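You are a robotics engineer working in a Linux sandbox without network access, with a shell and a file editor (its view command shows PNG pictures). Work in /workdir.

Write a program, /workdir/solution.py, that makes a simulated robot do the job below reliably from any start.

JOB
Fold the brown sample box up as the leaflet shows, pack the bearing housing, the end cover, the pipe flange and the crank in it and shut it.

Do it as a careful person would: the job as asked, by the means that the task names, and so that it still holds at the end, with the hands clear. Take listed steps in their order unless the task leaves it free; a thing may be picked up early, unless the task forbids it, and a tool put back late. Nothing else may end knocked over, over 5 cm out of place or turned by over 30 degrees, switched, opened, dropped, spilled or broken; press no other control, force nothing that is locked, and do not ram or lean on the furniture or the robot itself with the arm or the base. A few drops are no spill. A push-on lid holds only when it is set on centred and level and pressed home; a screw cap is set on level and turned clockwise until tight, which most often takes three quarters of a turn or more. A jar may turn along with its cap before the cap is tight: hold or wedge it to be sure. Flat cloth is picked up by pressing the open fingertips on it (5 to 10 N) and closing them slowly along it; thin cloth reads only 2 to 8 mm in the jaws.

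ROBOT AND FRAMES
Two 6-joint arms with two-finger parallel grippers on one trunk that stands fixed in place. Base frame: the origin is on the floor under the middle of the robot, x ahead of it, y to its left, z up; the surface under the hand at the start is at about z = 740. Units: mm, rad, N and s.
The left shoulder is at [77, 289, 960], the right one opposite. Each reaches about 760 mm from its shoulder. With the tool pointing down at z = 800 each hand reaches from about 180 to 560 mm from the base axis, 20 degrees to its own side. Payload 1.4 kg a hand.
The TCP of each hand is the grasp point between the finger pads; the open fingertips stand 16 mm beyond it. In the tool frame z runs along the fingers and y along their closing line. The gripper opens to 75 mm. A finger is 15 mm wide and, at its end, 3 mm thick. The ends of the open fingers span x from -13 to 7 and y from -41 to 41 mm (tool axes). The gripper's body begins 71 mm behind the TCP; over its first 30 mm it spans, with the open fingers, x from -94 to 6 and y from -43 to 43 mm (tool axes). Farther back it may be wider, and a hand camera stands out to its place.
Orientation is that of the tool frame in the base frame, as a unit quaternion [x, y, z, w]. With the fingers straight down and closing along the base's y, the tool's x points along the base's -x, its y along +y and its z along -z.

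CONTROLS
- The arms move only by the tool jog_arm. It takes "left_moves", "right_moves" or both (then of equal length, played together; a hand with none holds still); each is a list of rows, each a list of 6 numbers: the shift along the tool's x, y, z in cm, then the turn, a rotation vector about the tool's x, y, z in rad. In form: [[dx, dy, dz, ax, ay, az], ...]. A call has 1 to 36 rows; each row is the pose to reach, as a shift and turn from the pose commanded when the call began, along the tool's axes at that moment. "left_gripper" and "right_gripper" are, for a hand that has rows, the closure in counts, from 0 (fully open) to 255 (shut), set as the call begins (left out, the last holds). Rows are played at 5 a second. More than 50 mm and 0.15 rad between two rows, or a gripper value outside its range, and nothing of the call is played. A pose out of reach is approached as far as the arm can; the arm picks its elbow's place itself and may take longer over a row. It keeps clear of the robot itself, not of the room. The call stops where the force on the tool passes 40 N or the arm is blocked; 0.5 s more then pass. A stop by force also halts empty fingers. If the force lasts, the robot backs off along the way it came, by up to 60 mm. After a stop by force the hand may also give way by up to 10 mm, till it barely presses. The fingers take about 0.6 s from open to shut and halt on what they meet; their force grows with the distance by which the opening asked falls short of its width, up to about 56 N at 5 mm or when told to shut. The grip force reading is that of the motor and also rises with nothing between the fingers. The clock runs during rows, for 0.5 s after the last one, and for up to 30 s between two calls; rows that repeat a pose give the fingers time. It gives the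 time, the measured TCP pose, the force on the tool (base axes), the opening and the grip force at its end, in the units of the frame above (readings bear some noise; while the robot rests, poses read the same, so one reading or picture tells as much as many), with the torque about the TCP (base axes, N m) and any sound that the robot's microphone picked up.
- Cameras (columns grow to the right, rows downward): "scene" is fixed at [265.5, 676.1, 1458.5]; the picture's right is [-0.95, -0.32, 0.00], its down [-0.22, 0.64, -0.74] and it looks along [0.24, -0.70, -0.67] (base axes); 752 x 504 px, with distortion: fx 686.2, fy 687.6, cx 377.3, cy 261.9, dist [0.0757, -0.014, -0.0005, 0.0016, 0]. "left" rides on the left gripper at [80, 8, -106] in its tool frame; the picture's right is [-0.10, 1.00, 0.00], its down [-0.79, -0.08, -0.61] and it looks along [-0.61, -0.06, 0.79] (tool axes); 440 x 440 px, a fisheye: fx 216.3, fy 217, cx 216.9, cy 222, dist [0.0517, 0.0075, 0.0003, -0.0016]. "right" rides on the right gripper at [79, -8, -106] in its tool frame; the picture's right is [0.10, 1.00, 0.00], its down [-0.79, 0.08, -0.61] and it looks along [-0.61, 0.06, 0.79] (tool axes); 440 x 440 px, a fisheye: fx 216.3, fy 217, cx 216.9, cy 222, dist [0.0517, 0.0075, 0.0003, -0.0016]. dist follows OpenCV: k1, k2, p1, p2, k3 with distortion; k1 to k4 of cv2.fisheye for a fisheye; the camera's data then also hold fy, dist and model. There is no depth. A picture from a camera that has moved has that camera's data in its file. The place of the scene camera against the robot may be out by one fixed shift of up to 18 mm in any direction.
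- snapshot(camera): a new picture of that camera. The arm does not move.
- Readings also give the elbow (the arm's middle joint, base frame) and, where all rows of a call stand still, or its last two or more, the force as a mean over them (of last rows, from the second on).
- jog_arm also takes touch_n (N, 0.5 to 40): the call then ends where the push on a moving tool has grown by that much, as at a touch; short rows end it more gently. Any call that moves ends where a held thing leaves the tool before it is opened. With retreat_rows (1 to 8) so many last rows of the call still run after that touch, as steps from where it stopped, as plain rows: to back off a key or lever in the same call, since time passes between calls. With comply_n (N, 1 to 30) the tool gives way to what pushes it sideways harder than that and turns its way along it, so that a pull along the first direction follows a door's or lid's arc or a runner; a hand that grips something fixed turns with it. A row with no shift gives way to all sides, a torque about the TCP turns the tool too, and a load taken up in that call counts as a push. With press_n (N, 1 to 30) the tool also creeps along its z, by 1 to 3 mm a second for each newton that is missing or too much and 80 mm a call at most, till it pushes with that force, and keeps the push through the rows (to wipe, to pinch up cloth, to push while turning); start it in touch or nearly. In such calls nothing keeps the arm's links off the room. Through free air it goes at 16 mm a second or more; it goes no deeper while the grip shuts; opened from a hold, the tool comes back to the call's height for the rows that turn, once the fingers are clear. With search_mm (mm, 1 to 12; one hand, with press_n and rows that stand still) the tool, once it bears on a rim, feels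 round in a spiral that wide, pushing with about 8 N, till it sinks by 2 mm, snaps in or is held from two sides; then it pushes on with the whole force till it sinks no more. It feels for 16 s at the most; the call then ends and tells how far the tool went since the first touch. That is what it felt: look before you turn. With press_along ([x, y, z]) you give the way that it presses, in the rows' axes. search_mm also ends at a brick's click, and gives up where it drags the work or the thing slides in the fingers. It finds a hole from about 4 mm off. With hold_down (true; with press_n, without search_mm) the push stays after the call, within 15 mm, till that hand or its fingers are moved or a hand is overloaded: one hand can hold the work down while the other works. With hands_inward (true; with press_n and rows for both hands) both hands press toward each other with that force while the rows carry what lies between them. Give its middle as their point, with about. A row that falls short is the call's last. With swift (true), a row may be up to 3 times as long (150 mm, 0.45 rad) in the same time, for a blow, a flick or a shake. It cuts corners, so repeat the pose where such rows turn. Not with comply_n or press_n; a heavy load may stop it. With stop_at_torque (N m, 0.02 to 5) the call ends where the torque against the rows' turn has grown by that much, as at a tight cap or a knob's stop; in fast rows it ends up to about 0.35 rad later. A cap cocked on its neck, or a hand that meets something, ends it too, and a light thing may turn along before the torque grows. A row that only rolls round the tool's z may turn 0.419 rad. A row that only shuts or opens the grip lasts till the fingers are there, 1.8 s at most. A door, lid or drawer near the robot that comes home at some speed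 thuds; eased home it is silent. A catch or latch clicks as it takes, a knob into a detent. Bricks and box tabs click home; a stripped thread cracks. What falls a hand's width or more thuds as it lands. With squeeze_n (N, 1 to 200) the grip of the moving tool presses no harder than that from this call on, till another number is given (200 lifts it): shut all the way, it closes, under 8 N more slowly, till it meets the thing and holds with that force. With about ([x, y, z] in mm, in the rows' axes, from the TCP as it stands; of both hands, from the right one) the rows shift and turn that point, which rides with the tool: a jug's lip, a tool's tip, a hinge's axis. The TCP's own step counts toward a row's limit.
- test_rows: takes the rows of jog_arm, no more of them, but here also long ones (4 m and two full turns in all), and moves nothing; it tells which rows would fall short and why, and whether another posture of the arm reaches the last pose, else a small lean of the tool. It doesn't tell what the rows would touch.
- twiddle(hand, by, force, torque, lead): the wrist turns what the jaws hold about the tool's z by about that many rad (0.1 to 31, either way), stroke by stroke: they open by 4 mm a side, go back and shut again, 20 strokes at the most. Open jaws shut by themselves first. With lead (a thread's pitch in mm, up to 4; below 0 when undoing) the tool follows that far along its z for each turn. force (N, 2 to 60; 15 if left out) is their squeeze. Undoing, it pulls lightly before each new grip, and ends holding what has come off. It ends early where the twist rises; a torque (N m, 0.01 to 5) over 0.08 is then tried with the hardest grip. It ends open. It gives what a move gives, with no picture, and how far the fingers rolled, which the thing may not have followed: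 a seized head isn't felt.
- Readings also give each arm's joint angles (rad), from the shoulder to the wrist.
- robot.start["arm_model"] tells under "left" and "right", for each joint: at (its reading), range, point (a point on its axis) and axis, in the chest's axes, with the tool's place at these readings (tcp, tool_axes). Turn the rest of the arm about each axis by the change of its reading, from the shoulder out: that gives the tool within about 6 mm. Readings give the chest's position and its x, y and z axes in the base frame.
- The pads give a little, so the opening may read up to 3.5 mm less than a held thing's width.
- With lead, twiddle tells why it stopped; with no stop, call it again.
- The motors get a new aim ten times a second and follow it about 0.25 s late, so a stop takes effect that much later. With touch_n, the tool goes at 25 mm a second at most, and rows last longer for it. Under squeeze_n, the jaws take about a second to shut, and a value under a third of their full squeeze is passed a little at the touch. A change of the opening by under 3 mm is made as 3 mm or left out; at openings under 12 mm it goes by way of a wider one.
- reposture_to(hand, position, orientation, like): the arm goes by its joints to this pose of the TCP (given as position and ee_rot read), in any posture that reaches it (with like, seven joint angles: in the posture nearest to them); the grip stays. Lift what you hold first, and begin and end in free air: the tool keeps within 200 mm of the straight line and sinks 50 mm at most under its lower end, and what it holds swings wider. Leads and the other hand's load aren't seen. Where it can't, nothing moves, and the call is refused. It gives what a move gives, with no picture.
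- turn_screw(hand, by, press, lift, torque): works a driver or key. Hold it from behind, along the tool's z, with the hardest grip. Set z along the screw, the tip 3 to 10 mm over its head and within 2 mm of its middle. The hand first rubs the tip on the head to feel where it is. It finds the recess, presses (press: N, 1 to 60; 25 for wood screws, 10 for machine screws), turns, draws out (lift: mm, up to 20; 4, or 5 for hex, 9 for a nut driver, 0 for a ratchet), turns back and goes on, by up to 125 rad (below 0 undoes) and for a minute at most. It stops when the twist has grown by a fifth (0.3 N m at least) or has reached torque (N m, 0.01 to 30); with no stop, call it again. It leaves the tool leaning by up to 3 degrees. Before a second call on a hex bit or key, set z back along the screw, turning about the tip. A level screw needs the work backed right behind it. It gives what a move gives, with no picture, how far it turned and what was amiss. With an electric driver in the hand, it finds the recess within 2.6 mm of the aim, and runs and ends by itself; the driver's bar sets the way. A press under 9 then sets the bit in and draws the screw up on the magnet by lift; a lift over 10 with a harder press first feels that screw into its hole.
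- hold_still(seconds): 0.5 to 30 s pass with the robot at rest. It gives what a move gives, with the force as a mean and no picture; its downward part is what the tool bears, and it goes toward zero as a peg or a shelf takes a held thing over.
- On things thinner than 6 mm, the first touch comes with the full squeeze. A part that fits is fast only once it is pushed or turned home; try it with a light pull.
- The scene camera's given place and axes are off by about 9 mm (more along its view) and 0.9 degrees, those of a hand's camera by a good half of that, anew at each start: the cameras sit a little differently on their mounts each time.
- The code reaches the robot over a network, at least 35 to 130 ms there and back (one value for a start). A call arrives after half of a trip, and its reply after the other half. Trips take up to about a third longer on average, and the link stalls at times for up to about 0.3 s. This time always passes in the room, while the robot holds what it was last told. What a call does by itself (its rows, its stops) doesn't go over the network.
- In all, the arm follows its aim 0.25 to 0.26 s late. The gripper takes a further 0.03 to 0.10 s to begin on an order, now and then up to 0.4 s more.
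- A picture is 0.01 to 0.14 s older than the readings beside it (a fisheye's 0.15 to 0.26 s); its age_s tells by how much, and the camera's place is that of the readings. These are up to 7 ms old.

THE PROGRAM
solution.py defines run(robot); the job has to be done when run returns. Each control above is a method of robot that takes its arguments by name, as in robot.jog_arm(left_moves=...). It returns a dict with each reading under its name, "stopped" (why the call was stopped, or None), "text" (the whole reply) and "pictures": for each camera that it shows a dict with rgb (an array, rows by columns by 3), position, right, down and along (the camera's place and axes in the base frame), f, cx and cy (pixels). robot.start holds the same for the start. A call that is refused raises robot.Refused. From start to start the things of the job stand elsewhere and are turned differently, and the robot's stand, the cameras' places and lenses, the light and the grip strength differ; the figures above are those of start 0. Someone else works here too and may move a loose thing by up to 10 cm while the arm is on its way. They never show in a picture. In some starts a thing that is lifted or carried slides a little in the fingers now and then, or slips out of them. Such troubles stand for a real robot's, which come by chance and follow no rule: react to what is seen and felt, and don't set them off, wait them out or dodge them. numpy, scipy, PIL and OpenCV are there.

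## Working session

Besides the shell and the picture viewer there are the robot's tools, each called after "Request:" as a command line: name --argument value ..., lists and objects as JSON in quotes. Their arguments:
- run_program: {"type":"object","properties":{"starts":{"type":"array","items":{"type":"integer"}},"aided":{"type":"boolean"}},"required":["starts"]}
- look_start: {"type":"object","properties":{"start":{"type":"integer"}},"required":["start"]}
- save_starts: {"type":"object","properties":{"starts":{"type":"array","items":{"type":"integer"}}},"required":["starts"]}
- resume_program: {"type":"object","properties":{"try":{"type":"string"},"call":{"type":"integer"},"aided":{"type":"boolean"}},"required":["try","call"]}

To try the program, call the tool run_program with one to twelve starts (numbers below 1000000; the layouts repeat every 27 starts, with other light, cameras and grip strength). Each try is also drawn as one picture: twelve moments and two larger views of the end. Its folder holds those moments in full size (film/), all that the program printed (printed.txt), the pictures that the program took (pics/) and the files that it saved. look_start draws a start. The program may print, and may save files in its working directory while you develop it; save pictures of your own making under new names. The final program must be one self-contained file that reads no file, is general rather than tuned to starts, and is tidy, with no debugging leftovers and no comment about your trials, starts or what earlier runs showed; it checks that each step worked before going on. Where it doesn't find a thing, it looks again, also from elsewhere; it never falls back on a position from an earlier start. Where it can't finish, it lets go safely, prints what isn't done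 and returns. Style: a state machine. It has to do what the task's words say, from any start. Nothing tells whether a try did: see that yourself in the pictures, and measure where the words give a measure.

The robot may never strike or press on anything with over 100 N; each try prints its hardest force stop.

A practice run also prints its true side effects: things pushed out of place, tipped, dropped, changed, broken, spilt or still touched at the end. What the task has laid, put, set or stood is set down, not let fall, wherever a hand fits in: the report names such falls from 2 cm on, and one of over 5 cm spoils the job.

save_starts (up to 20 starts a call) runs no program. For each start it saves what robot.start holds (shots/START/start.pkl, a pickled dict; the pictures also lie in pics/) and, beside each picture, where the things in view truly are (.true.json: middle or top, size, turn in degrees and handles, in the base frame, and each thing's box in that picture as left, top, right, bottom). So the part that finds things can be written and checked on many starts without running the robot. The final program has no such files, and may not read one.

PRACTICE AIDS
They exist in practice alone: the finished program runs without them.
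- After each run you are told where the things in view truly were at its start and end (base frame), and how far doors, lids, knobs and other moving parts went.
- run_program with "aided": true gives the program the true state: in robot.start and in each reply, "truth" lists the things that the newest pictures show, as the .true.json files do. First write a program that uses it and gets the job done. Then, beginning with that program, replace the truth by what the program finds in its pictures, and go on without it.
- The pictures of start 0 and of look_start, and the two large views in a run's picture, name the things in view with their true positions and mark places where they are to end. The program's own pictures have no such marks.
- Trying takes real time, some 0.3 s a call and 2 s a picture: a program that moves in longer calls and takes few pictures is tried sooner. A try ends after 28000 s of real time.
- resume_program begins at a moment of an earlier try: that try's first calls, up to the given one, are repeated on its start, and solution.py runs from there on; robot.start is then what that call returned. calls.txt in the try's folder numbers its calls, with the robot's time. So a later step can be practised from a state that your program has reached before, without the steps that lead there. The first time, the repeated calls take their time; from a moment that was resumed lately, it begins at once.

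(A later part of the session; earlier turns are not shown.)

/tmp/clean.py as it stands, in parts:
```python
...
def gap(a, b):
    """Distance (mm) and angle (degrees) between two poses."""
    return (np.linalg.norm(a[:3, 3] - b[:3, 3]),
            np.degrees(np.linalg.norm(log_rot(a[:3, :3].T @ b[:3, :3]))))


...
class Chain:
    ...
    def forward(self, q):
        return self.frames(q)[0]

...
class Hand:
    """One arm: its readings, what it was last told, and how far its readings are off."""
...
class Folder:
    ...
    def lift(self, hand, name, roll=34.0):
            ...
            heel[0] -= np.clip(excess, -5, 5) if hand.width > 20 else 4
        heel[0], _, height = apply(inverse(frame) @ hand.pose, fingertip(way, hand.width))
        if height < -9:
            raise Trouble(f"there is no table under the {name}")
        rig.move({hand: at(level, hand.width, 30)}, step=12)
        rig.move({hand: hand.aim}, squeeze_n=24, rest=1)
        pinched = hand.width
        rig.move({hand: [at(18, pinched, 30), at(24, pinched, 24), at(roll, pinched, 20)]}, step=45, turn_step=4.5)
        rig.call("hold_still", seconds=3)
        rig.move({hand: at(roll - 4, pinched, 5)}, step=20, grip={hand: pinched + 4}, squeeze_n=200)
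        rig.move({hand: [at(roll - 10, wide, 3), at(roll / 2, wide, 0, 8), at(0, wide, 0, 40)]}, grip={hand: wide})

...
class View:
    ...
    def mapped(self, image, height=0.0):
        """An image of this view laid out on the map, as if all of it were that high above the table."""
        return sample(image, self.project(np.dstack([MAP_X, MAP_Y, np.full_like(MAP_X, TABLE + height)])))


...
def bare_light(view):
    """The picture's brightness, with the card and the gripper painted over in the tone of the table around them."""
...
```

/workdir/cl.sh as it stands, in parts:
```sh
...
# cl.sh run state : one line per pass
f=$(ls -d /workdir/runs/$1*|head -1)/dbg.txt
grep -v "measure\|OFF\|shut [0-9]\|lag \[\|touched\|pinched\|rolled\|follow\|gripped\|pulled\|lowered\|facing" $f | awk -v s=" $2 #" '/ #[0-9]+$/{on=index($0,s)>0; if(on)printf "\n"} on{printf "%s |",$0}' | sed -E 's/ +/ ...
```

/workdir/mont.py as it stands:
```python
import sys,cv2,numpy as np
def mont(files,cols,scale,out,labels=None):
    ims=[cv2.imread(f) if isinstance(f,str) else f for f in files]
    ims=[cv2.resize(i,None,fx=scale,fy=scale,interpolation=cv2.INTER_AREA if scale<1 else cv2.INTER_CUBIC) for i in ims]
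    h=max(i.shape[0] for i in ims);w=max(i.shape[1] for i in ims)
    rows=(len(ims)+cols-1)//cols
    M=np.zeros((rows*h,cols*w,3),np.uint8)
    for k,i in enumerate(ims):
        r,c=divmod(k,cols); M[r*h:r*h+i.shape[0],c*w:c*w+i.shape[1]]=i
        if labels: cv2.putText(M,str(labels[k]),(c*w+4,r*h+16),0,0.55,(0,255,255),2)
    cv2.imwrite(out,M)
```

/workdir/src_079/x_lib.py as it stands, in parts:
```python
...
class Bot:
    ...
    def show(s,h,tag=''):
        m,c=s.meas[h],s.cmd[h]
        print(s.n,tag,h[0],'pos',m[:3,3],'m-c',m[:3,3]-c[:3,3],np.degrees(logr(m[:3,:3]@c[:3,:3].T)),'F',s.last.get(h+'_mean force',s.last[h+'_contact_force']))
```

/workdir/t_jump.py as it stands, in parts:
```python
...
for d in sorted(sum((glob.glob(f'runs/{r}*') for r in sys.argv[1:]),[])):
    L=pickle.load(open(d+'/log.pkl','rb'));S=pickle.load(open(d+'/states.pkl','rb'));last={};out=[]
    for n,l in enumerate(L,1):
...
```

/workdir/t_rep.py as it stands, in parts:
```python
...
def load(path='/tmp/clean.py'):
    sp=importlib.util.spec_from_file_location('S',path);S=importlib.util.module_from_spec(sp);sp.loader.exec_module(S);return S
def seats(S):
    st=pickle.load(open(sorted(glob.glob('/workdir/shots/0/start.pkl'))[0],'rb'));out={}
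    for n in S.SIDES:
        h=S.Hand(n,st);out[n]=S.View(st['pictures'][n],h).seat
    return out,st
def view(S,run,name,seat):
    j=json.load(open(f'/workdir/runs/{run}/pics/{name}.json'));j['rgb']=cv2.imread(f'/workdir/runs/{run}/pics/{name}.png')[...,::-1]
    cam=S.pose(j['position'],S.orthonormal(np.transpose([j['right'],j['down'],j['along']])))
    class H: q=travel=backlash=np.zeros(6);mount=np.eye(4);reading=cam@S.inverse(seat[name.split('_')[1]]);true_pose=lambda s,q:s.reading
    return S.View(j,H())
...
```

View /workdir/v/m.png

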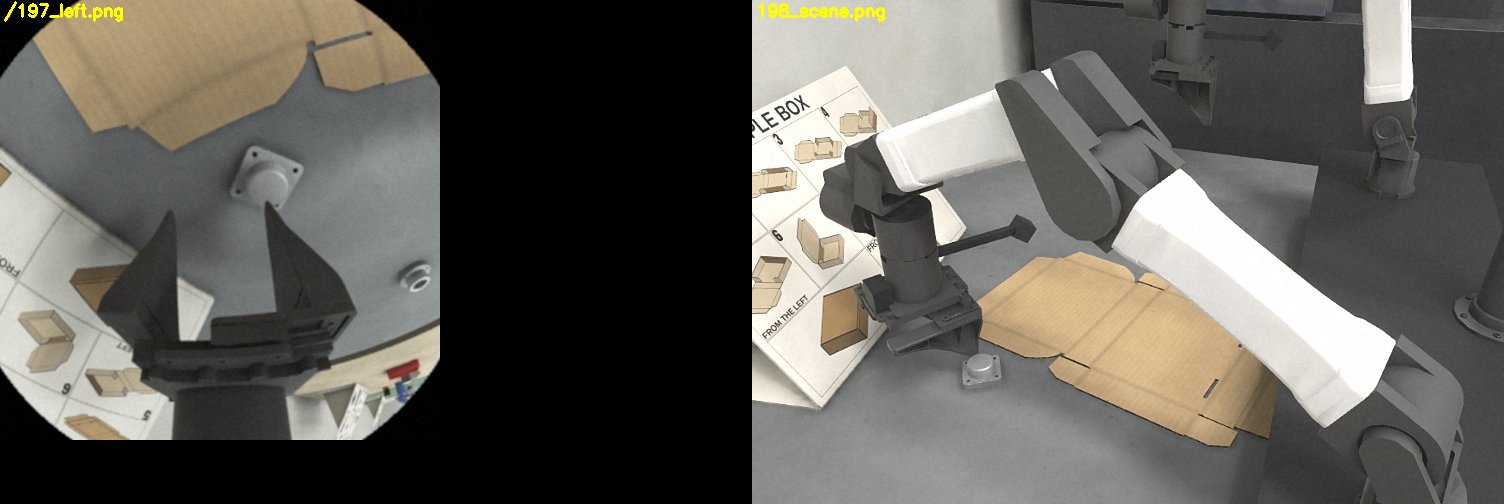

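```bash
cd /workdir; cat > t_elbow.py <<'E'
import sys;sys.path.insert(0,'/workdir')
from t_rep import *
import collections,re
S=load();seat,st=seats(S);np.set_printoptions(precision=1,suppress=True,linewidth=200)
H={n:S.Hand(n,st) for n in S.SIDES};E=collections.defaultdict(list);G=[];F=[]
for d in sorted(sum([glob.glob(f'/workdir/runs/{r}*') for r in sys.argv[1:]],[])):
    L=pickle.load(open(d+'/log.pkl','rb'));marks=[];
    for l in open(d+'/dbg.txt'):
        m=re.match(r'(\d+) t=\d+ (\w+)',l)
        if m: marks.append([int(m[1]),m[2]])
        elif marks and (m:=re.match(r'   (?:> )?(lift|sweep|tuck_ear|carry|drag|raise_lid|lower_lid|press_lid|grasp|curl|roll_in)',l)): marks[-1][1]=marks[-1][1].split('/')[0]+'/'+m[1]
    for (a,t),(b,_) in zip(marks,marks[1:]+[[len(L),0]]):
        e=min((np.degrees(L[i]['sent'][n][2]),n,i) for i in range(a,b) for n in S.SIDES) if b>a else None
        if e: E[t].append((round(e[0]),d[-12:].replace('start',''),e[1][0]))
    for i,c in enumerate(L):
        if c['name']=='hold_still' and c['args']['seconds']==0.8:
            for n in S.SIDES: G.append((*S.gap(H[n].chain.forward(c['q'][n]),H[n].chain.forward(c['sent'][n])),d[-12:],i,n))
        for n in S.SIDES:
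            if n+'_contact_force' in c['r'] and c['name']=='jog_arm':
                dq=np.abs(c['q'][n]-c['sent'][n])
                if dq[:3].max()<0.02 and dq[3:].max()<0.02: F.append((np.degrees(c['q'][n][2]),np.linalg.norm(c['r'][n+'_contact_force'])))
for t,v in E.items(): v.sort();print(f'{t:18s}',len(v),'pct',np.percentile([x[0] for x in v],(5,25,50)),[x[0] for x in v[:10]])
g=np.array([x[:2] for x in G]);print(np.percentile(g,(50,90,99,99.9),axis=0).T);print([(round(a,1),round(b,1),*c) for a,b,*c in sorted(G,reverse=True)[:14]])
F=np.array(F)
for a in range(0,70,5):
    f=F[(F[:,0]>=a)&(F[:,0]<a+5),1]
    if len(f): print(a,len(f),np.percentile(f,(50,95,100)))
E
python3 t_elbow.py 076 077 078
```

```text
survey             35 pct [24.7 51.  51. ] [24, 24, 25, 43, 51, 51, 51, 51, 51, 51]
clear/grasp        114 pct [30.6 51.5 67.5] [25, 27, 28, 28, 29, 30, 31, 31, 32, 33]
lay_out/drag       66 pct [31.2 45.  50.5] [23, 23, 28, 31, 32, 32, 37, 39, 39, 39]
lay_out            32 pct [72.  75.5 77. ] [71, 72, 72, 73, 73, 73, 73, 74, 76, 77]
sides/lift         79 pct [56.9 62.  67. ] [56, 56, 56, 56, 57, 57, 57, 58, 59, 59]
sides/sweep        64 pct [67.  74.8 83. ] [61, 64, 65, 67, 67, 68, 69, 70, 70, 70]
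sides              32 pct [74.5 77.8 83. ] [74, 74, 75, 76, 77, 77, 77, 77, 78, 78]
ears/tuck_ear      156 pct [32. 46. 68.] [29, 30, 31, 31, 31, 31, 32, 32, 32, 32]
ears/carry         65 pct [36. 47. 65.] [24, 34, 34, 36, 36, 36, 37, 37, 37, 38]
ears               32 pct [64. 65. 66.] [25, 64, 64, 65, 65, 65, 65, 65, 65, 65]
front/lift         61 pct [55. 58. 89.] [51, 54, 54, 55, 56, 56, 57, 57, 57, 57]
front/sweep        31 pct [54. 57. 58.] [52, 54, 54, 55, 56, 56, 56, 57, 57, 57]
front/curl         31 pct [54. 57. 58.] [51, 54, 54, 55, 56, 56, 56, 57, 57, 57]
front/roll_in      46 pct [54.2 57.  59. ] [51, 54, 54, 55, 56, 57, 57, 57, 57, 57]
front              31 pct [55.5 57.  58. ] [51, 55, 56, 56, 57, 57, 57, 57, 57, 58]
flap/lift          54 pct [63. 68. 75.] [60, 60, 63, 63, 64, 65, 66, 66, 67, 67]
flap/sweep         31 pct [60. 65. 67.] [58, 59, 61, 64, 64, 64, 64, 65, 65, 66]
flap               31 pct [61. 65. 67.] [59, 59, 63, 64, 64, 64, 65, 65, 65, 65]
wings/carry        61 pct [27. 67. 72.] [20, 24, 26, 27, 28, 29, 31, 32, 34, 36]
wings/lift         131 pct [68.5 71.  73. ] [63, 64, 64, 64, 68, 68, 68, 69, 69, 69]
wings/sweep        62 pct [83. 86. 87.] [82, 82, 82, 83, 84, 84, 85, 85, 85, 85]
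wings              31 pct [83. 86. 87.] [82, 82, 84, 85, 85, 86, 86, 86, 86, 86]
back/carry         11 pct [40.5 57.5 61. ] [24, 57, 57, 58, 60, 61, 63, 63, 65, 66]
back/tuck_ear      8 pct [68.7 70.  71. ] [68, 70, 70, 71, 71, 72, 75, 76]
back/raise_lid     32 pct [30.6 35.8 38. ] [21, 30, 31, 32, 33, 35, 35, 35, 36, 36]
back               31 pct [73.5 76.  77. ] [72, 73, 74, 74, 75, 75, 76, 76, 76, 76]
pack/carry         32 pct [28.6 53.8 57.5] [26, 27, 30, 31, 34, 35, 53, 53, 54, 55]
pack/grasp         132 pct [42.  46.8 52. ] [37, 38, 38, 39, 42, 42, 42, 42, 43, 43]
pack               31 pct [78.5 81.  81. ] [78, 78, 79, 80, 80, 80, 81, 81, 81, 81]
shut/lower_lid     31 pct [73. 76. 77.] [73, 73, 73, 74, 74, 75, 75, 76, 76, 76]
shut/press_lid     71 pct [27.5 32.  36. ] [26, 26, 26, 27, 28, 28, 28, 28, 28, 29]
shut               26 pct [78.2 80.2 81.5] [77, 78, 79, 79, 80, 80, 80, 81, 81, 81]
[[2.2 4.2 5.9 9.3]
 [0.4 0.7 0.9 1.3]]
[(np.float64(12.8), np.float64(1.7), '/078_start91', 675, 'left'), (np.float64(12.0), np.float64(2.0), '/076_start61', 769, 'right'), (np.float64(12.0), np.float64(1.7), '/077_start91', 624, 'left'), (np.float64(10.5), np.float64(1.4), '078_start115', 154, 'left'), (np.float64(9.7), np.float64(1.1), '/077_start94', 543, 'right'), (np.float64(9.0), np.float64(1.6), '/076_start61', 747, 'right'), (np.float64(8.7), np.float64(1.0), '/076_start61', 670, 'right'), (np.float64(8.4), np.float64(1.0), '/076_start73', 275, 'left'), (np.float64(8.4), np.float64(1.2), '/077_start91', 639, 'right'), (np.float64(8.1), np.float64(1.2), '/076_start61', 164, 'left'), (np.float64(8.1), np.float64(0.8), '078_start115', 664, 'left'), (np.float64(7.4), np.float64(0.9), '/077_start93', 617, 'right'), (np.float64(7.4), np.float64(0.6), '/077_start96', 441, 'left'),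 (np.float64(7.2), np.float64(0.4), '/076_start74', 570, 'right')]
20 5 [ 6.  14.6 15.1]
25 28 [ 9.3 13.8 15.2]
30 62 [ 5.1 15.6 17.4]
35 99 [ 6.1 15.8 19. ]
40 141 [ 6.1 14.6 16.5]
45 189 [ 5.  14.8 17.3]
50 204 [ 5.3 14.3 17. ]
55 382 [ 4.3 13.  15.1]
60 320 [ 3.7 12.2 15.5]
65 503 [ 3.2 11.4 14. ]
```

```bash
cd /workdir; cat > /tmp/t.py <<'E'
import sys;sys.path.insert(0,'/workdir')
from t_rep import *
S=load();seat,st=seats(S);np.set_printoptions(precision=0,suppress=True,linewidth=200)
H={n:S.Hand(n,st) for n in S.SIDES}
def show(d,a,b,n):
    L=pickle.load(open(f'/workdir/runs/{d}/log.pkl','rb'));print(d,n)
    for i in range(a,b):
        c=L[i]
        if c['name']=='snapshot': continue
        A,B=H[n].chain.forward(c['q'][n]),H[n].chain.forward(c['sent'][n])
        print(' ',i+1,c['name'][:4],len(c['args'].get(n+'_moves',[])),np.degrees(c['q'][n]),np.degrees(c['sent'][n][2]).round(),A[:3,3],A[:3,3]-B[:3,3],np.array(c['r'].get(n+'_contact_force')),(c['r'].get('stopped') or '')[:18])
show('077_start91',296,310,'left');show('078_start91',660,677,'left');show('077_start91',612,626,'left');show('078_start115',143,156,'left')
E
python3 /tmp/t.py
```

```text
077_start91 left
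  297 hold 0 [32. 44. 56. 76. 88. 25.] 56.0 [413.  46. 928.] [ 0. -1.  1.] [-4.  2. -2.] 
  300 jog_ 17 [ 60.  73.  24.  73.  87. -27.] 24.0 [ 333. -150.  821.] [0. 0. 0.] [-8. 12. -3.] stopped in row 17 
  301 jog_ 1 [ 60.  75.  25.  74.  87. -27.] 25.0 [ 328. -142.  806.] [0. 0. 0.] [ 2. -5. -2.] stopped in row 1 (
  302 jog_ 17 [ 56.  73.  25.  73.  87. -20.] 25.0 [ 359. -128.  816.] [0. 0. 0.] [-8. 10. -0.] stopped in row 5 (
  303 jog_ 1 [ 56.  73.  24.  73.  87. -20.] 25.0 [ 358. -129.  819.] [-1. -1.  2.] [ 0. -1. -0.] 
  304 jog_ 1 [ 56.  74.  25.  72.  87. -20.] 25.0 [ 357. -129.  808.] [0. 0. 0.] [-3.  6. -1.] stopped in row 1 (
  305 jog_ 15 [ 54.  74.  27.  72.  87. -16.] 27.0 [ 368. -114.  803.] [0. 0. 0.] [-8. 10. -5.] stopped in row 4 (
  306 jog_ 1 [ 54.  73.  26.  72.  87. -16.] 27.0 [ 371. -120.  818.] [ 3. -6. 15.] [  8. -10.  -2.] 
  307 jog_ 2 [ 54.  71.  25.  72.  87. -16.] 25.0 [ 373. -125.  834.] [0. 0. 0.] [ 6. -9.  0.] stopped in row 2 (
  308 jog_ 13 [33. 44. 54. 76. 88. 25.] 56.0 [417.  42. 936.] [ 4. -5.  9.] [11. -7.  2.] 
  309 hold 0 [32. 44. 55. 76. 88. 25.] 56.0 [413.  45. 931.] [ 0. -2.  4.] [ 4. -2.  0.] 
078_start91 left
  661 hold 0 [ 19.  10. 108.  58.  88.  19.] 108.0 [326. 189. 916.] [-1.  0. -1.] [1. 0. 0.] 
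  663 jog_ 13 [  3.   7. 112.  57.  88.   4.] 112.0 [329. 274. 916.] [-0. -1. -0.] [ 2. -0.  1.] 
  664 jog_ 0 [  3.   7. 112.  57.  88.   4.] 112.0 [329. 274. 916.] [-0. -1. -0.] [ 2. -1. -1.] 
  665 jog_ 0 [  3.   7. 112.  57.  88.   4.] 112.0 [329. 274. 916.] [-0. -1. -0.] [ 2. -0.  0.] 
  666 jog_ 0 [  3.   7. 112.  57.  88.   4.] 112.0 [329. 274. 916.] [-0. -1. -0.] [1. 0. 0.] 
  667 jog_ 0 [  3.   7. 112.  57.  88.   4.] 112.0 [329. 275. 916.] [-0. -0. -0.] [ 2. -1.  1.] 
  668 jog_ 0 [  3.   7. 112.  57.  88.   4.] 112.0 [328. 274. 915.] [-1. -1. -1.] [ 2. -0. -0.] 
  669 jog_ 0 [  3.   7. 112.  57.  88.   4.] 112.0 [328. 274. 915.] [-1. -1. -1.] [ 1. -0.  1.] 
  670 jog_ 0 [  3.   7. 112.  57.  88.   4.] 112.0 [328. 274. 915.] [-1. -1. -1.] [ 1.  0. -0.] 
  671 jog_ 9 [19. 27. 83. 66. 88. 12.] 83.0 [403. 165. 927.] [0. 1. 1.] [-5.  4. -2.] 
  672 hold 0 [19. 27. 83. 65. 88. 12.] 83.0 [403. 165. 927.] [1. 1. 1.] [-2.  1. -0.] 
  675 jog_ 9 [-12.  61.  46.  70.  88.   0.] 46.0 [521. 396. 833.] [ -5.   1. -13.] [12.  4. -0.] 
  676 hold 0 [-12.  61.  46.  70.  88.   0.] 46.0 [521. 396. 834.] [ -4.   1. -12.] [14.  3. -1.] 
077_start91 left
  613 jog_ 0 [  3.   7. 111.  58.  88.   5.] 111.0 [329. 274. 918.] [-0. -0.  0.] [ 2. -1.  0.] 
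  614 jog_ 0 [  3.   7. 111.  58.  88.   5.] 111.0 [329. 274. 918.] [-0. -0.  0.] [ 2. -1. -0.] 
  615 jog_ 0 [  3.   7. 111.  58.  88.   5.] 111.0 [329. 274. 918.] [-0. -0.  0.] [ 1. -0.  0.] 
  616 jog_ 0 [  3.   7. 111.  58.  88.   5.] 111.0 [329. 274. 918.] [-0. -0.  0.] [ 2. -0.  1.] 
  617 jog_ 0 [  3.   7. 111.  58.  88.   5.] 111.0 [329. 274. 918.] [-0. -0.  0.] [ 1. -1.  0.] 
  618 jog_ 0 [  3.   7. 111.  58.  88.   5.] 111.0 [329. 274. 918.] [-0. -0.  0.] [ 3. -1.  1.] 
  619 jog_ 0 [  3.   7. 111.  58.  88.   5.] 111.0 [329. 274. 918.] [-0. -0.  0.] [ 1. -1.  1.] 
  620 jog_ 9 [19. 28. 81. 67. 88. 12.] 82.0 [404. 164. 929.] [1. 0. 2.] [-6.  3. -2.] 
  621 hold 0 [19. 27. 81. 67. 88. 12.] 82.0 [404. 164. 930.] [1. 0. 3.] [-0.  0. -0.] 
  624 jog_ 10 [-12.  61.  45.  71.  88.   1.] 46.0 [521. 395. 839.] [-3.  0. -6.] [14.  3.  1.] 
  625 hold 0 [-12.  61.  45.  71.  88.   1.] 46.0 [521. 394. 834.] [ -4.  -0. -11.] [10.  3. -1.] 
078_start115 left
  144 hold 0 [ 25.  10. 125.  40.  90.   3.] 125.0 [292. 186. 847.] [-0.  0.  2.] [-1.  2.  0.] 
  146 jog_ 12 [ 36.   6. 143.  26.  90. -62.] 144.0 [264. 199. 802.] [2. 1. 2.] [0. 0. 3.] 
  147 jog_ 4 [ 36.  12. 146.  17.  90. -62.] 146.0 [263. 200. 772.] [1. 1. 1.] [0. 0. 1.] 
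  148 jog_ 5 [ 36.  12. 146.  17.  90. -63.] 146.0 [262. 200. 771.] [0. 2. 0.] [ 2. -1. -1.] 
  149 jog_ 3 [ 36.   6. 144.  26.  90. -62.] 143.0 [260. 201. 801.] [-2.  2. -3.] [ 0. -1. -3.] 
  150 jog_ 14 [-11.  28. 113.  34.  90. -35.] 112.0 [379. 387. 800.] [-2. -0. -0.] [-2.  0.  1.] 
  151 jog_ 4 [-11.  32. 114.  28.  90. -35.] 114.0 [382. 386. 770.] [ 1. -1.  5.] [-3. -0.  3.] 
  152 jog_ 1 [-11.  33. 114.  28.  90. -34.] 114.0 [379. 386. 767.] [-2. -1.  2.] [-0.  0.  1.] 
  153 jog_ 5 [-11.  25. 110.  41.  90. -34.] 110.0 [378. 386. 825.] [-3. -1. -4.] [ 1. -2. -4.] 
  154 jog_ 12 [ 8. 61. 44. 60. 90.  1.] 41.0 [577. 224. 841.] [-8.  2. -8.] [-3. -0. -2.] 
  155 hold 0 [ 8. 61. 44. 60. 90.  1.] 41.0 [578. 224. 842.] [-7.  2. -7.] [-8.  2. -3.] 
```

```bash
cd /workdir; cat > /tmp/t.py <<'E'
import sys;sys.path.insert(0,'/workdir')
from t_rep import *
from mont import mont
S=load();seat,st=seats(S);np.set_printoptions(precision=2,suppress=True,linewidth=200)
ims=[]
def g(a,s): return cv2.cvtColor(np.uint8(np.clip(128+a*s,0,255)),cv2.COLOR_GRAY2BGR)
for n in ('155_left','172_left','112_left','163_left','167_left'):
    v=view(S,'079_start226',n,seat);light,bare=S.bare_light(v);flat=v.mapped(light,S.PLATE)
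    sur=cv2.medianBlur(np.uint8(np.clip((flat-3)*90,0,255)),25)/90+3
    blobs=cv2.GaussianBlur(np.float32(flat-sur),(0,0),2.2)
    en=cv2.GaussianBlur(np.float32(np.abs(flat-cv2.GaussianBlur(flat,(0,0),2.5))),(0,0),3.5)
    r,c=int((125+640)/4),int(530/4);sl=np.s_[r-35:r+35,c-35:c+35]
    ims+=[g((flat-sur)[sl],300),g(blobs[sl],1000),g(en[sl]-0.06,2000)];print(n,blobs[r-4:r+5,c-4:c+5].max(),en[r-6:r+7,c-6:c+7].max())
mont([ims[i+3*k] for i in range(3) for k in range(5)],5,3,'v/m.png')
E
python3 /tmp/t.py; cat t_parts.py | head -30; ls -la v/pviews.pkl
```

```text
155_left 0.014235976 0.038680416
172_left 0.2450112 0.09584353
112_left 0.16134478 0.06695656
163_left 0.051357917 0.04305526
167_left 0.024792245 0.06780274
from dev import *
import time
ns=load('a_core.py','b_box.py','d_see.py','f_parts.py');globals().update({k:v for k,v in ns.items() if not k.startswith('__')})
D=pickle.load(open('v/pviews.pkl','rb'));R={p.name:[] for p in PARTS};false=[];t0=time.time()
for i,d,T in D:
    v=View.__new__(View);v.__dict__.update(d);v.valid[0]=v.valid[:,0]=v.valid[:,-1]=0;F=spot_parts(v);eye=v.camera[:3,3]
    cs=[np.array(T[p.name]['centre'][:2]) for p in PARTS if p.name in T]
    if len(cs)==4: false+=[(a,i,pl[:2,3].round()) for a,p,pl in F if min(np.linalg.norm(pl[:2,3]-c) for c in cs)>40]
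    for p in PARTS:
        if p.name not in T: continue
        c=np.array(T[p.name]['centre']);ob=np.linalg.norm(c[:2]-eye[:2])/(eye[2]-740)
        if ob>1.45 or sample(v.valid,v.project(np.c_[circle(30,c[:2]),[750]*20])).min()<0.9: continue
        near=[(a,q,pl) for a,q,pl in F if np.linalg.norm(pl[:2,3]-c[:2])<25]
        own=max([e for e in near if e[1] is p],default=None,key=lambda e:e[0]);oth=max([e[0] for e in near if e[1] is not p],default=0)
        if own is None: R[p.name].append((0,oth,0,0,0,ob,i));continue
        e=rot_z(-T[p.name]['yaw'])[:2,:2]@(own[2][:2,3]-c[:2])
        R[p.name].append((own[0],oth,*e,wrap(heading(own[2][:,0])-T[p.name]['yaw'],p.period),ob,i))
print((time.time()-t0)/len(D))
for n,r in R.items():
    r=np.array(r);print(n,len(r),'score pct',np.percentile(r[:,0],[0,10,50,90]),'margin',np.percentile(r[:,0]-r[:,1],[0,10,50]),'err med',np.median(r[:,2:5],0),'mad',np.median(abs(r[:,2:5]-np.median(r[:,2:5],0)),0))
    print(r[(r[:,0]<0.6)|(r[:,0]<r[:,1]+0.02)])
print(sorted(false,key=lambda e:-e[0])[:8])
-rw-r--r-- 1 agent agent 350112543 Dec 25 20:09 v/pviews.pkl
```

View /workdir/v/m.png

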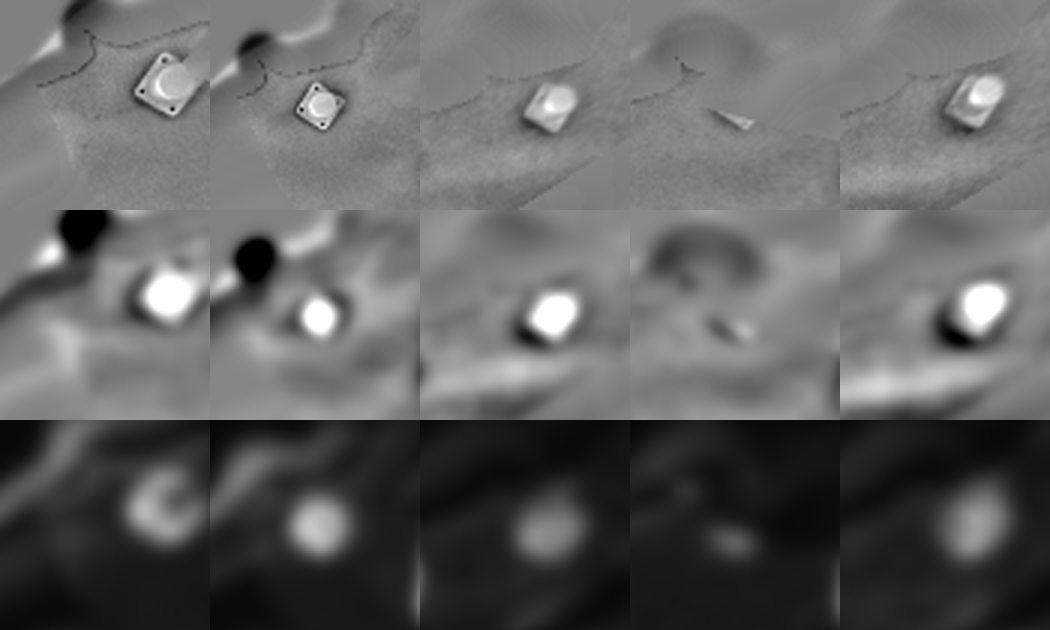

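```bash
cd /workdir && ls && cat final.sh all.sh && cat src/a_core.py
```

```text
__pycache__
all.sh
cam0.py
cl.sh
d.sh
dev.py
ed.py
ex.sh
final.sh
fit0.py
fr.sh
geo0.py
geo1.py
kin0.py
kin1.py
kin2.py
last.sh
lg.py
lint.py
mk.sh
mock.py
mockall.sh
mont.py
pics
runs
shots
sm.sh
sol_079.py
solution.py
src
src_076
src_077
src_078
src_079
src_ctx10
src_ctx11
src_ctx8
src_ctx9
st0.py
st1.py
st2.py
start0
stiff.py
t2.sh
t_T.py
t_body.py
t_cl.py
t_cover.py
t_crop.py
t_curl.py
t_ear.py
t_ear2.py
t_ear3.py
t_elbow.py
t_flat.py
t_inbox.py
t_jump.py
t_lid.py
t_lift.py
t_meas.py
t_parts.py
t_parts2.py
t_pick.py
t_reach.py
t_rep.py
t_roll.py
t_show.py
t_show2.py
t_tilt.py
t_x.py
tr.py
v
#!/bin/bash
# builds the clean program into $1 (default solution.py)
cd /workdir/src; out=${1:-/workdir/solution.py}
cat a_core.py b_box.py c_ops.py d_see.py e_cal.py f_parts.py g_eyes.py h_job.py | grep -v '^ *\(P\|REP\)(' > $out
python3 -m py_compile $out && python3 /workdir/lint.py $out
#!/bin/bash
# usage: all.sh 'python lines'
cd /workdir; echo "$1" > src/e0.py; ./mk.sh a_core.py b_box.py c_ops.py d_see.py e_cal.py f_parts.py g_eyes.py h_job.py x_dev.py e0.py
"""Folds the brown sample box as its leaflet shows, packs four parts in it and shuts it.

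Lengths are in mm; angles are in degrees unless they belong to a joint. Poses are 4x4 matrices.
"""
import itertools
import re
from collections import Counter

import cv2
import numpy as np
from scipy import ndimage, optimize
from scipy.spatial.transform import Rotation

SIDES = ("left", "right")
STIFFNESS = np.array([80.0, 80, 80, 10, 10, 10])    # N m/rad, from the shoulder to the wrist
ELBOW = 2                                           # near straight, its friction reads as a large force
TIP = np.array([0.0, 0, 16])                        # the end of the shut fingers, in the tool's frame
WRIST = np.array([-44.0, 0, -167])                  # where the last two joints' axes meet
BODY = np.array([(x, y, -86.0) for x in (-94, 6) for y in (-43, 43)])    # the corners of the gripper's body
CAMERA = np.array([80.0, 0, -106])
TRUNK_X, TRUNK_Z = 184.0, 915.0                     # the hands keep beyond or above the beam that the arms stand on
SPAN = 75.0                                         # the widest opening
TABLE = 740.0


class Trouble(Exception):
    """A step did not work out."""


class Stopped(Trouble):
    """The robot ended a move by itself."""


# ---------------------------------------------------------------- geometry

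def vec(*values):
    return np.array(values, float)


def unit(v):
    v = np.asarray(v, float)
    return v / np.linalg.norm(v, axis=-1, keepdims=True)


def sind(a):
    return np.sin(np.radians(a))


def cosd(a):
    return np.cos(np.radians(a))


def wrap(a, period=360.0):
    return (a + period / 2) % period - period / 2


def exp_rot(v):
    return cv2.Rodrigues(np.asarray(v, float))[0]


def log_rot(r):
    w = vec(r[2, 1] - r[1, 2], r[0, 2] - r[2, 0], r[1, 0] - r[0, 1]) / 2
    s, c = np.linalg.norm(w), (np.trace(r) - 1) / 2
    if c < -0.99:
        return Rotation.from_matrix(r).as_rotvec()
    return w * (np.arctan2(s, c) / s if s > 1e-9 else 1.0)


def turn(axis, degrees):
    return exp_rot(unit(axis) * np.radians(degrees))


def rot_x(a):
    return turn((1, 0, 0), a)


def rot_y(a):
    return turn((0, 1, 0), a)


def rot_z(a):
    return turn((0, 0, 1), a)


def pose(position=(0, 0, 0), rotation=None):
    t = np.eye(4)
    t[:3, 3] = position
    if rotation is not None:
        t[:3, :3] = rotation
    return t


def nudge(x):
    """The pose of a shift (mm) and a rotation vector (degrees)."""
    return pose(x[:3], exp_rot(np.radians(x[3:6])))


def inverse(t):
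    return pose(-t[:3, :3].T @ t[:3, 3], t[:3, :3].T)


def apply(t, points):
    return np.asarray(points, float) @ t[:3, :3].T + t[:3, 3]


def shifted(t, shift):
    return pose(t[:3, 3] + shift, t[:3, :3])


def orthonormal(r):
    u, _, v = np.linalg.svd(r)
    return u @ v


def blend(a, b, s):
    r = a[:3, :3] @ exp_rot(s * log_rot(a[:3, :3].T @ b[:3, :3]))
    return pose(a[:3, 3] + s * (b[:3, 3] - a[:3, 3]), r)


def gap(a, b):
    """Distance (mm) and angle (degrees) between two poses."""
    return (np.linalg.norm(a[:3, 3] - b[:3, 3]),
            np.degrees(np.linalg.norm(log_rot(a[:3, :3].T @ b[:3, :3]))))


def heading(v):
    return np.degrees(np.arctan2(v[1], v[0]))


def pointing_down(facing):
    """Tool axes with the fingers down and the camera's side toward the given heading."""
    return rot_z(facing) @ np.diag([1.0, -1.0, -1.0])


def clearance(a, b):
    """The room between the bodies of two grippers, seen from above."""
    first, second = apply(a, BODY)[:, :2], apply(b, BODY)[:, :2]
    axes = unit([t[:2, i] * sign for t in (a, b) for i in (0, 1) for sign in (1, -1)]).T
    return ((first @ axes).min(axis=0) - (second @ axes).max(axis=0)).max()


# ---------------------------------------------------------------- arms

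class Chain:
    """The nominal kinematics of one arm."""

    def __init__(self, model, chest):
        used = [i for i, axis in enumerate(model["axis"]) if np.any(axis)]
        self.used = used
        self.at = np.array(model["at"])[used]
        self.low, self.high = np.array(model["range"])[used].T
        self.axes = unit(np.array(model["axis"])[used])
        self.points = np.array(model["point"])[used] + chest
        self.tool = pose(np.add(model["tcp"], chest), orthonormal(np.transpose(model["tool_axes"])))
        self.shoulder = self.points[0]

    def frames(self, q):
        """The tool's pose with each joint's axis and a point on it."""
        r, t = np.eye(3), np.zeros(3)
        axes, points = np.empty((6, 3)), np.empty((6, 3))
        for i in range(6):
            axes[i], points[i] = r @ self.axes[i], r @ self.points[i] + t
            r = r @ exp_rot(self.axes[i] * (q[i] - self.at[i]))
            t = points[i] - r @ self.points[i]
        return pose(t, r) @ self.tool, axes, points

    def forward(self, q):
        return self.frames(q)[0]

    def jacobian(self, q):
        tool, axes, points = self.frames(q)
        return tool, np.vstack([np.cross(axes, tool[:3, 3] - points).T, axes.T])

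    def guess(self, target):
        """Rough joint angles for a pose with the fingers more or less down."""
        def bearings(tool):
            wrist = apply(tool, WRIST) - self.shoulder
            return heading(wrist), wrap(heading(tool[:3, 0]) - heading(-wrist))
        q = self.at.copy()
        q[1:5] = 0.7, 1.4, 1.0, np.pi / 2
        swing, roll = np.radians(np.subtract(bearings(target), bearings(self.tool)))
        q[0] += swing * np.sign(self.axes[0, 2])
        q[5] += roll * np.sign(self.axes[5, 2])
        return q

    def solve(self, target, seed):
        """Joint angles for a pose, near the seed and regardless of limits; None if too far."""
        q = np.array(seed, float)
        for _ in range(40):
            tool, jac = self.jacobian(q)
            error = np.r_[target[:3, 3] - tool[:3, 3], 200 * log_rot(target[:3, :3] @ tool[:3, :3].T)]
            if np.abs(error).max() < 0.02:
                return q
            jac[3:] *= 200
            step = np.linalg.solve(jac.T @ jac + 4 * np.eye(6), jac.T @ error)
            q += step * min(1.0, 0.5 / np.abs(step).max())
        return None

    def margin(self, q):
        return -1.0 if q is None else float(np.minimum(q - self.low, self.high - q).min())


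class Hand:
    """One arm: its readings, what it was last told, and how far its readings are off."""

    def __init__(self, name, start):
        self.name = name
        self.sign = 1 if name == "left" else -1
        self.chain = Chain(start["arm_model"][name], np.array(start["chest position"]))
        self.offsets = np.zeros(6)
        self.shift = np.zeros(3)
        self.mount = np.eye(4)
        self.backlash = np.zeros(6)
        self.closure = 0
        self.load = None
        self.q = None
        self.travel = np.zeros(6)
        self.read(start)
        self.sent, self.sent_q = self.reading.copy(), self.q.copy()

    def read(self, reply):
        name = self.name
        self.reading = pose(reply[name + "_position"], Rotation.from_quat(reply[name + "_ee_rot"]).as_matrix())
        q = np.array(reply[name + "_joint angles"])[self.chain.used]
        if self.q is not None:
            self.travel = np.clip(self.travel + (q - self.q) / 0.004, -1, 1)
        self.q = q
        self.width = reply[name + "_gripper_width"]

    def true_pose(self, q):
        return shifted(self.chain.forward(q + self.offsets), self.shift)

    @property
    def pose(self):
        """Where the tool is."""
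        return self.true_pose(self.q)

    @property
    def aim(self):
        """Where the tool would be if nothing held it back."""
        return self.true_pose(self.sent_q)

    def joints_for(self, target, seed=None):
        seed = self.chain.guess(target) if seed is None else seed + self.offsets
        q = self.chain.solve(shifted(target, -self.shift), seed)
        return None if q is None else q - self.offsets

    def ease(self, targets):
        """How far (rad) the joints stay from their limits at all of these poses; less if the trunk is close."""
        least = np.inf
        for target in targets:
            q = self.joints_for(target)
            if q is None:
                return -1.0
            x, _, z = apply(self.chain.forward(q), [*BODY, CAMERA]).T
            room = np.maximum(x - TRUNK_X + (0, 0, 0, 0, 15), z - TRUNK_Z - (15, 15, 15, 15, 0)).min()
            least = min(least, self.chain.margin(q), room / 50)
        return least

    def above(self, target, height):
        """Joint angles for the fingertips over a pose, as near to a height above the table as the arm gets."""
        for rise in [*np.arange(TABLE + height - apply(target, TIP)[2], 0, -10), 0]:
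            q = self.joints_for(shifted(target, (0, 0, rise)))
            if self.chain.margin(q) > 0.02:
                return q
        return None

    def stance(self, x, y, height, facing=180.0, about_x=0.0, about_y=0.0):
        """A pose by its fingertips' place and its camera's heading; the right hand mirrors the left."""
        r = rot_x(self.sign * about_x) @ rot_y(about_y) @ pointing_down(self.sign * facing)
        return pose(vec(x, self.sign * y, TABLE + height) - r @ TIP, r)

    def lever(self, q, point):
        """Joint torques (N m) for each newton that a point of the tool exerts."""
        tool, axes, points = self.chain.frames(q + self.offsets)
        return np.cross(axes, apply(tool, point) - points) / 1000

    def pressing(self, target, force, point=TIP):
        """The aim that makes the soft joints exert a force while the tool is at the target."""
        q = self.joints_for(target)
        if q is None:
            raise Trouble(f"the {self.name} hand can't reach {target[:3, 3].round()}")
        return self.true_pose(q + self.lever(q, point) @ force / STIFFNESS)


class Rig:
    """Moves the hands through true poses."""

    def __init__(self, robot):
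        self.robot = robot
        self.hands = {name: Hand(name, robot.start) for name in SIDES}
        self.left, self.right = self.hands["left"], self.hands["right"]
        self.headroom = 100.0
        self.adrift = False
        self.clicks = 0

    def call(self, control, **arguments):
        """Uses a control and takes its readings. A stop makes the robot drop both hands' aims."""
        reply = getattr(self.robot, control)(**arguments)
        for hand in self.hands.values() if "clock" in reply else ():
            hand.read(reply)
        self.clicks += str(reply.get("heard")).count("click")
        if reply.get("stopped"):
            self.drop_aims(self.hands.values())
            raise Stopped(reply["stopped"])
        return reply

    def drop_aims(self, hands):
        for hand in hands:
            hand.sent, hand.sent_q = hand.reading.copy(), hand.q.copy()
        self.adrift = True

    def other(self, hand):
        return self.right if hand is self.left else self.left

    def anchor(self):
        """Gives each hand an absolute aim in free air, from which the relative moves can be reckoned again."""
        for hand in self.hands.values():
            target = hand.chain.forward(hand.sent_q)
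            self.call("reposture_to", hand=hand.name, position=target[:3, 3].tolist(),
                      orientation=Rotation.from_matrix(target[:3, :3]).as_quat().tolist())
            hand.sent = target
        self.adrift = False

    def approach(self, hand, target, clear_of=None, **options):
        """Takes a hand to its work while the other one makes room for it, or for a later pose of it."""
        other, targets = self.other(hand), {hand: target}
        room = float(np.clip(other.sign * (target if clear_of is None else clear_of)[1, 3] + 340, 200, 450))
        if other.sign * other.aim[1, 3] < room - 10:
            targets[other] = other.stance(310, room, 160)
        self.travel(targets, **options)

    def travel(self, targets, height=None, **options):
        """Takes hands to their targets by way of a height above the table, swinging the joints."""
        paths, height = {}, height or self.headroom
        for hand, target in targets.items():
            first, last = hand.above(hand.aim, height), hand.above(target, height)
            if last is None:
                raise Trouble(f"the {hand.name} hand can't get to {target[:3, 3].round()}")
            paths[hand] = hand.sent_q if first is None else first, last
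        count = max(int(np.abs(last - first).max() / 0.13) + 2 for first, last in paths.values())
        for hand, (first, last) in paths.items():
            raised = (hand.above(hand.true_pose(q), height) for q in np.linspace(first, last, count))
            paths[hand] = [hand.true_pose(q) for q in raised if q is not None] + [targets[hand]]
        self.move(paths, step=45, turn_step=8.3, **options)

    def move(self, paths, step=30.0, turn_step=7.0, rest=0, grip=None, **options):
        """Plays the hands' lists of poses together; step is the longest way of one row."""
        paths = {h: [h.aim] + ([p] if isinstance(p, np.ndarray) else list(p)) for h, p in paths.items()}
        count = max(map(len, paths.values()))
        paths = {h: p + p[-1:] * (count - len(p)) for h, p in paths.items()}
        rows = {h: [h.sent_q] for h in paths}
        for i in range(1, count):
            spans = np.array([gap(p[i - 1], p[i]) for p in paths.values()]) / (step, turn_step)
            parts = int(np.ceil(spans.max() - 1e-2))
            for hand, path in paths.items():
                for k in range(1, parts + 1):
                    target = blend(path[i - 1], path[i], k / parts)
                    q = hand.joints_for(target, rows[hand][-1])
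                    if hand.chain.margin(q) < 0.005:
                        raise Trouble(f"the {hand.name} hand can't reach {target[:3, 3].round()}")
                    rows[hand].append(q)
        rows = {h: (r[1:] or r) + r[-1:] * rest for h, r in rows.items()}
        for hand, opening in (grip or {}).items():
            hand.closure = int(np.clip(round(255 * (1 - opening / SPAN)), 0, 255))
        for first in range(0, max(map(len, rows.values())), 36):
            self.play({h: r[first:first + 36] for h, r in rows.items()}, options)

    def play(self, rows, options):
        """One call's worth of rows. Where card merely leaves the fingers, the hands take up their ways again."""
        arguments = dict(options)
        for hand, joints in rows.items():
            steps = [inverse(hand.sent) @ hand.chain.forward(q) for q in joints]
            arguments[hand.name + "_moves"] = [np.r_[s[:3, 3] / 10, log_rot(s[:3, :3])].tolist() for s in steps]
            arguments[hand.name + "_gripper"] = hand.closure
        ways = {hand: [hand.sent_q] for hand in self.hands.values()} | rows
        try:
            reply = self.call("jog_arm", **arguments)
        except Stopped as stop:
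            if "left the tool" not in str(stop) or any(hand.load for hand in rows):
                raise
            row = int(re.search(r"row (\d+)|$", str(stop))[1] or 1)
            remaining = {h: [h.true_pose(q) for q in way[row - 1:] or way] for h, way in ways.items()}
            return self.move(remaining, step=20, **options)
        short = next((reply[key] for key in reply if "out of reach" in key), None)
        if short:
            self.drop_aims(rows)
            raise Trouble(short)
        for hand, joints in rows.items():
            hand.sent, hand.sent_q = hand.chain.forward(joints[-1]), joints[-1]
```

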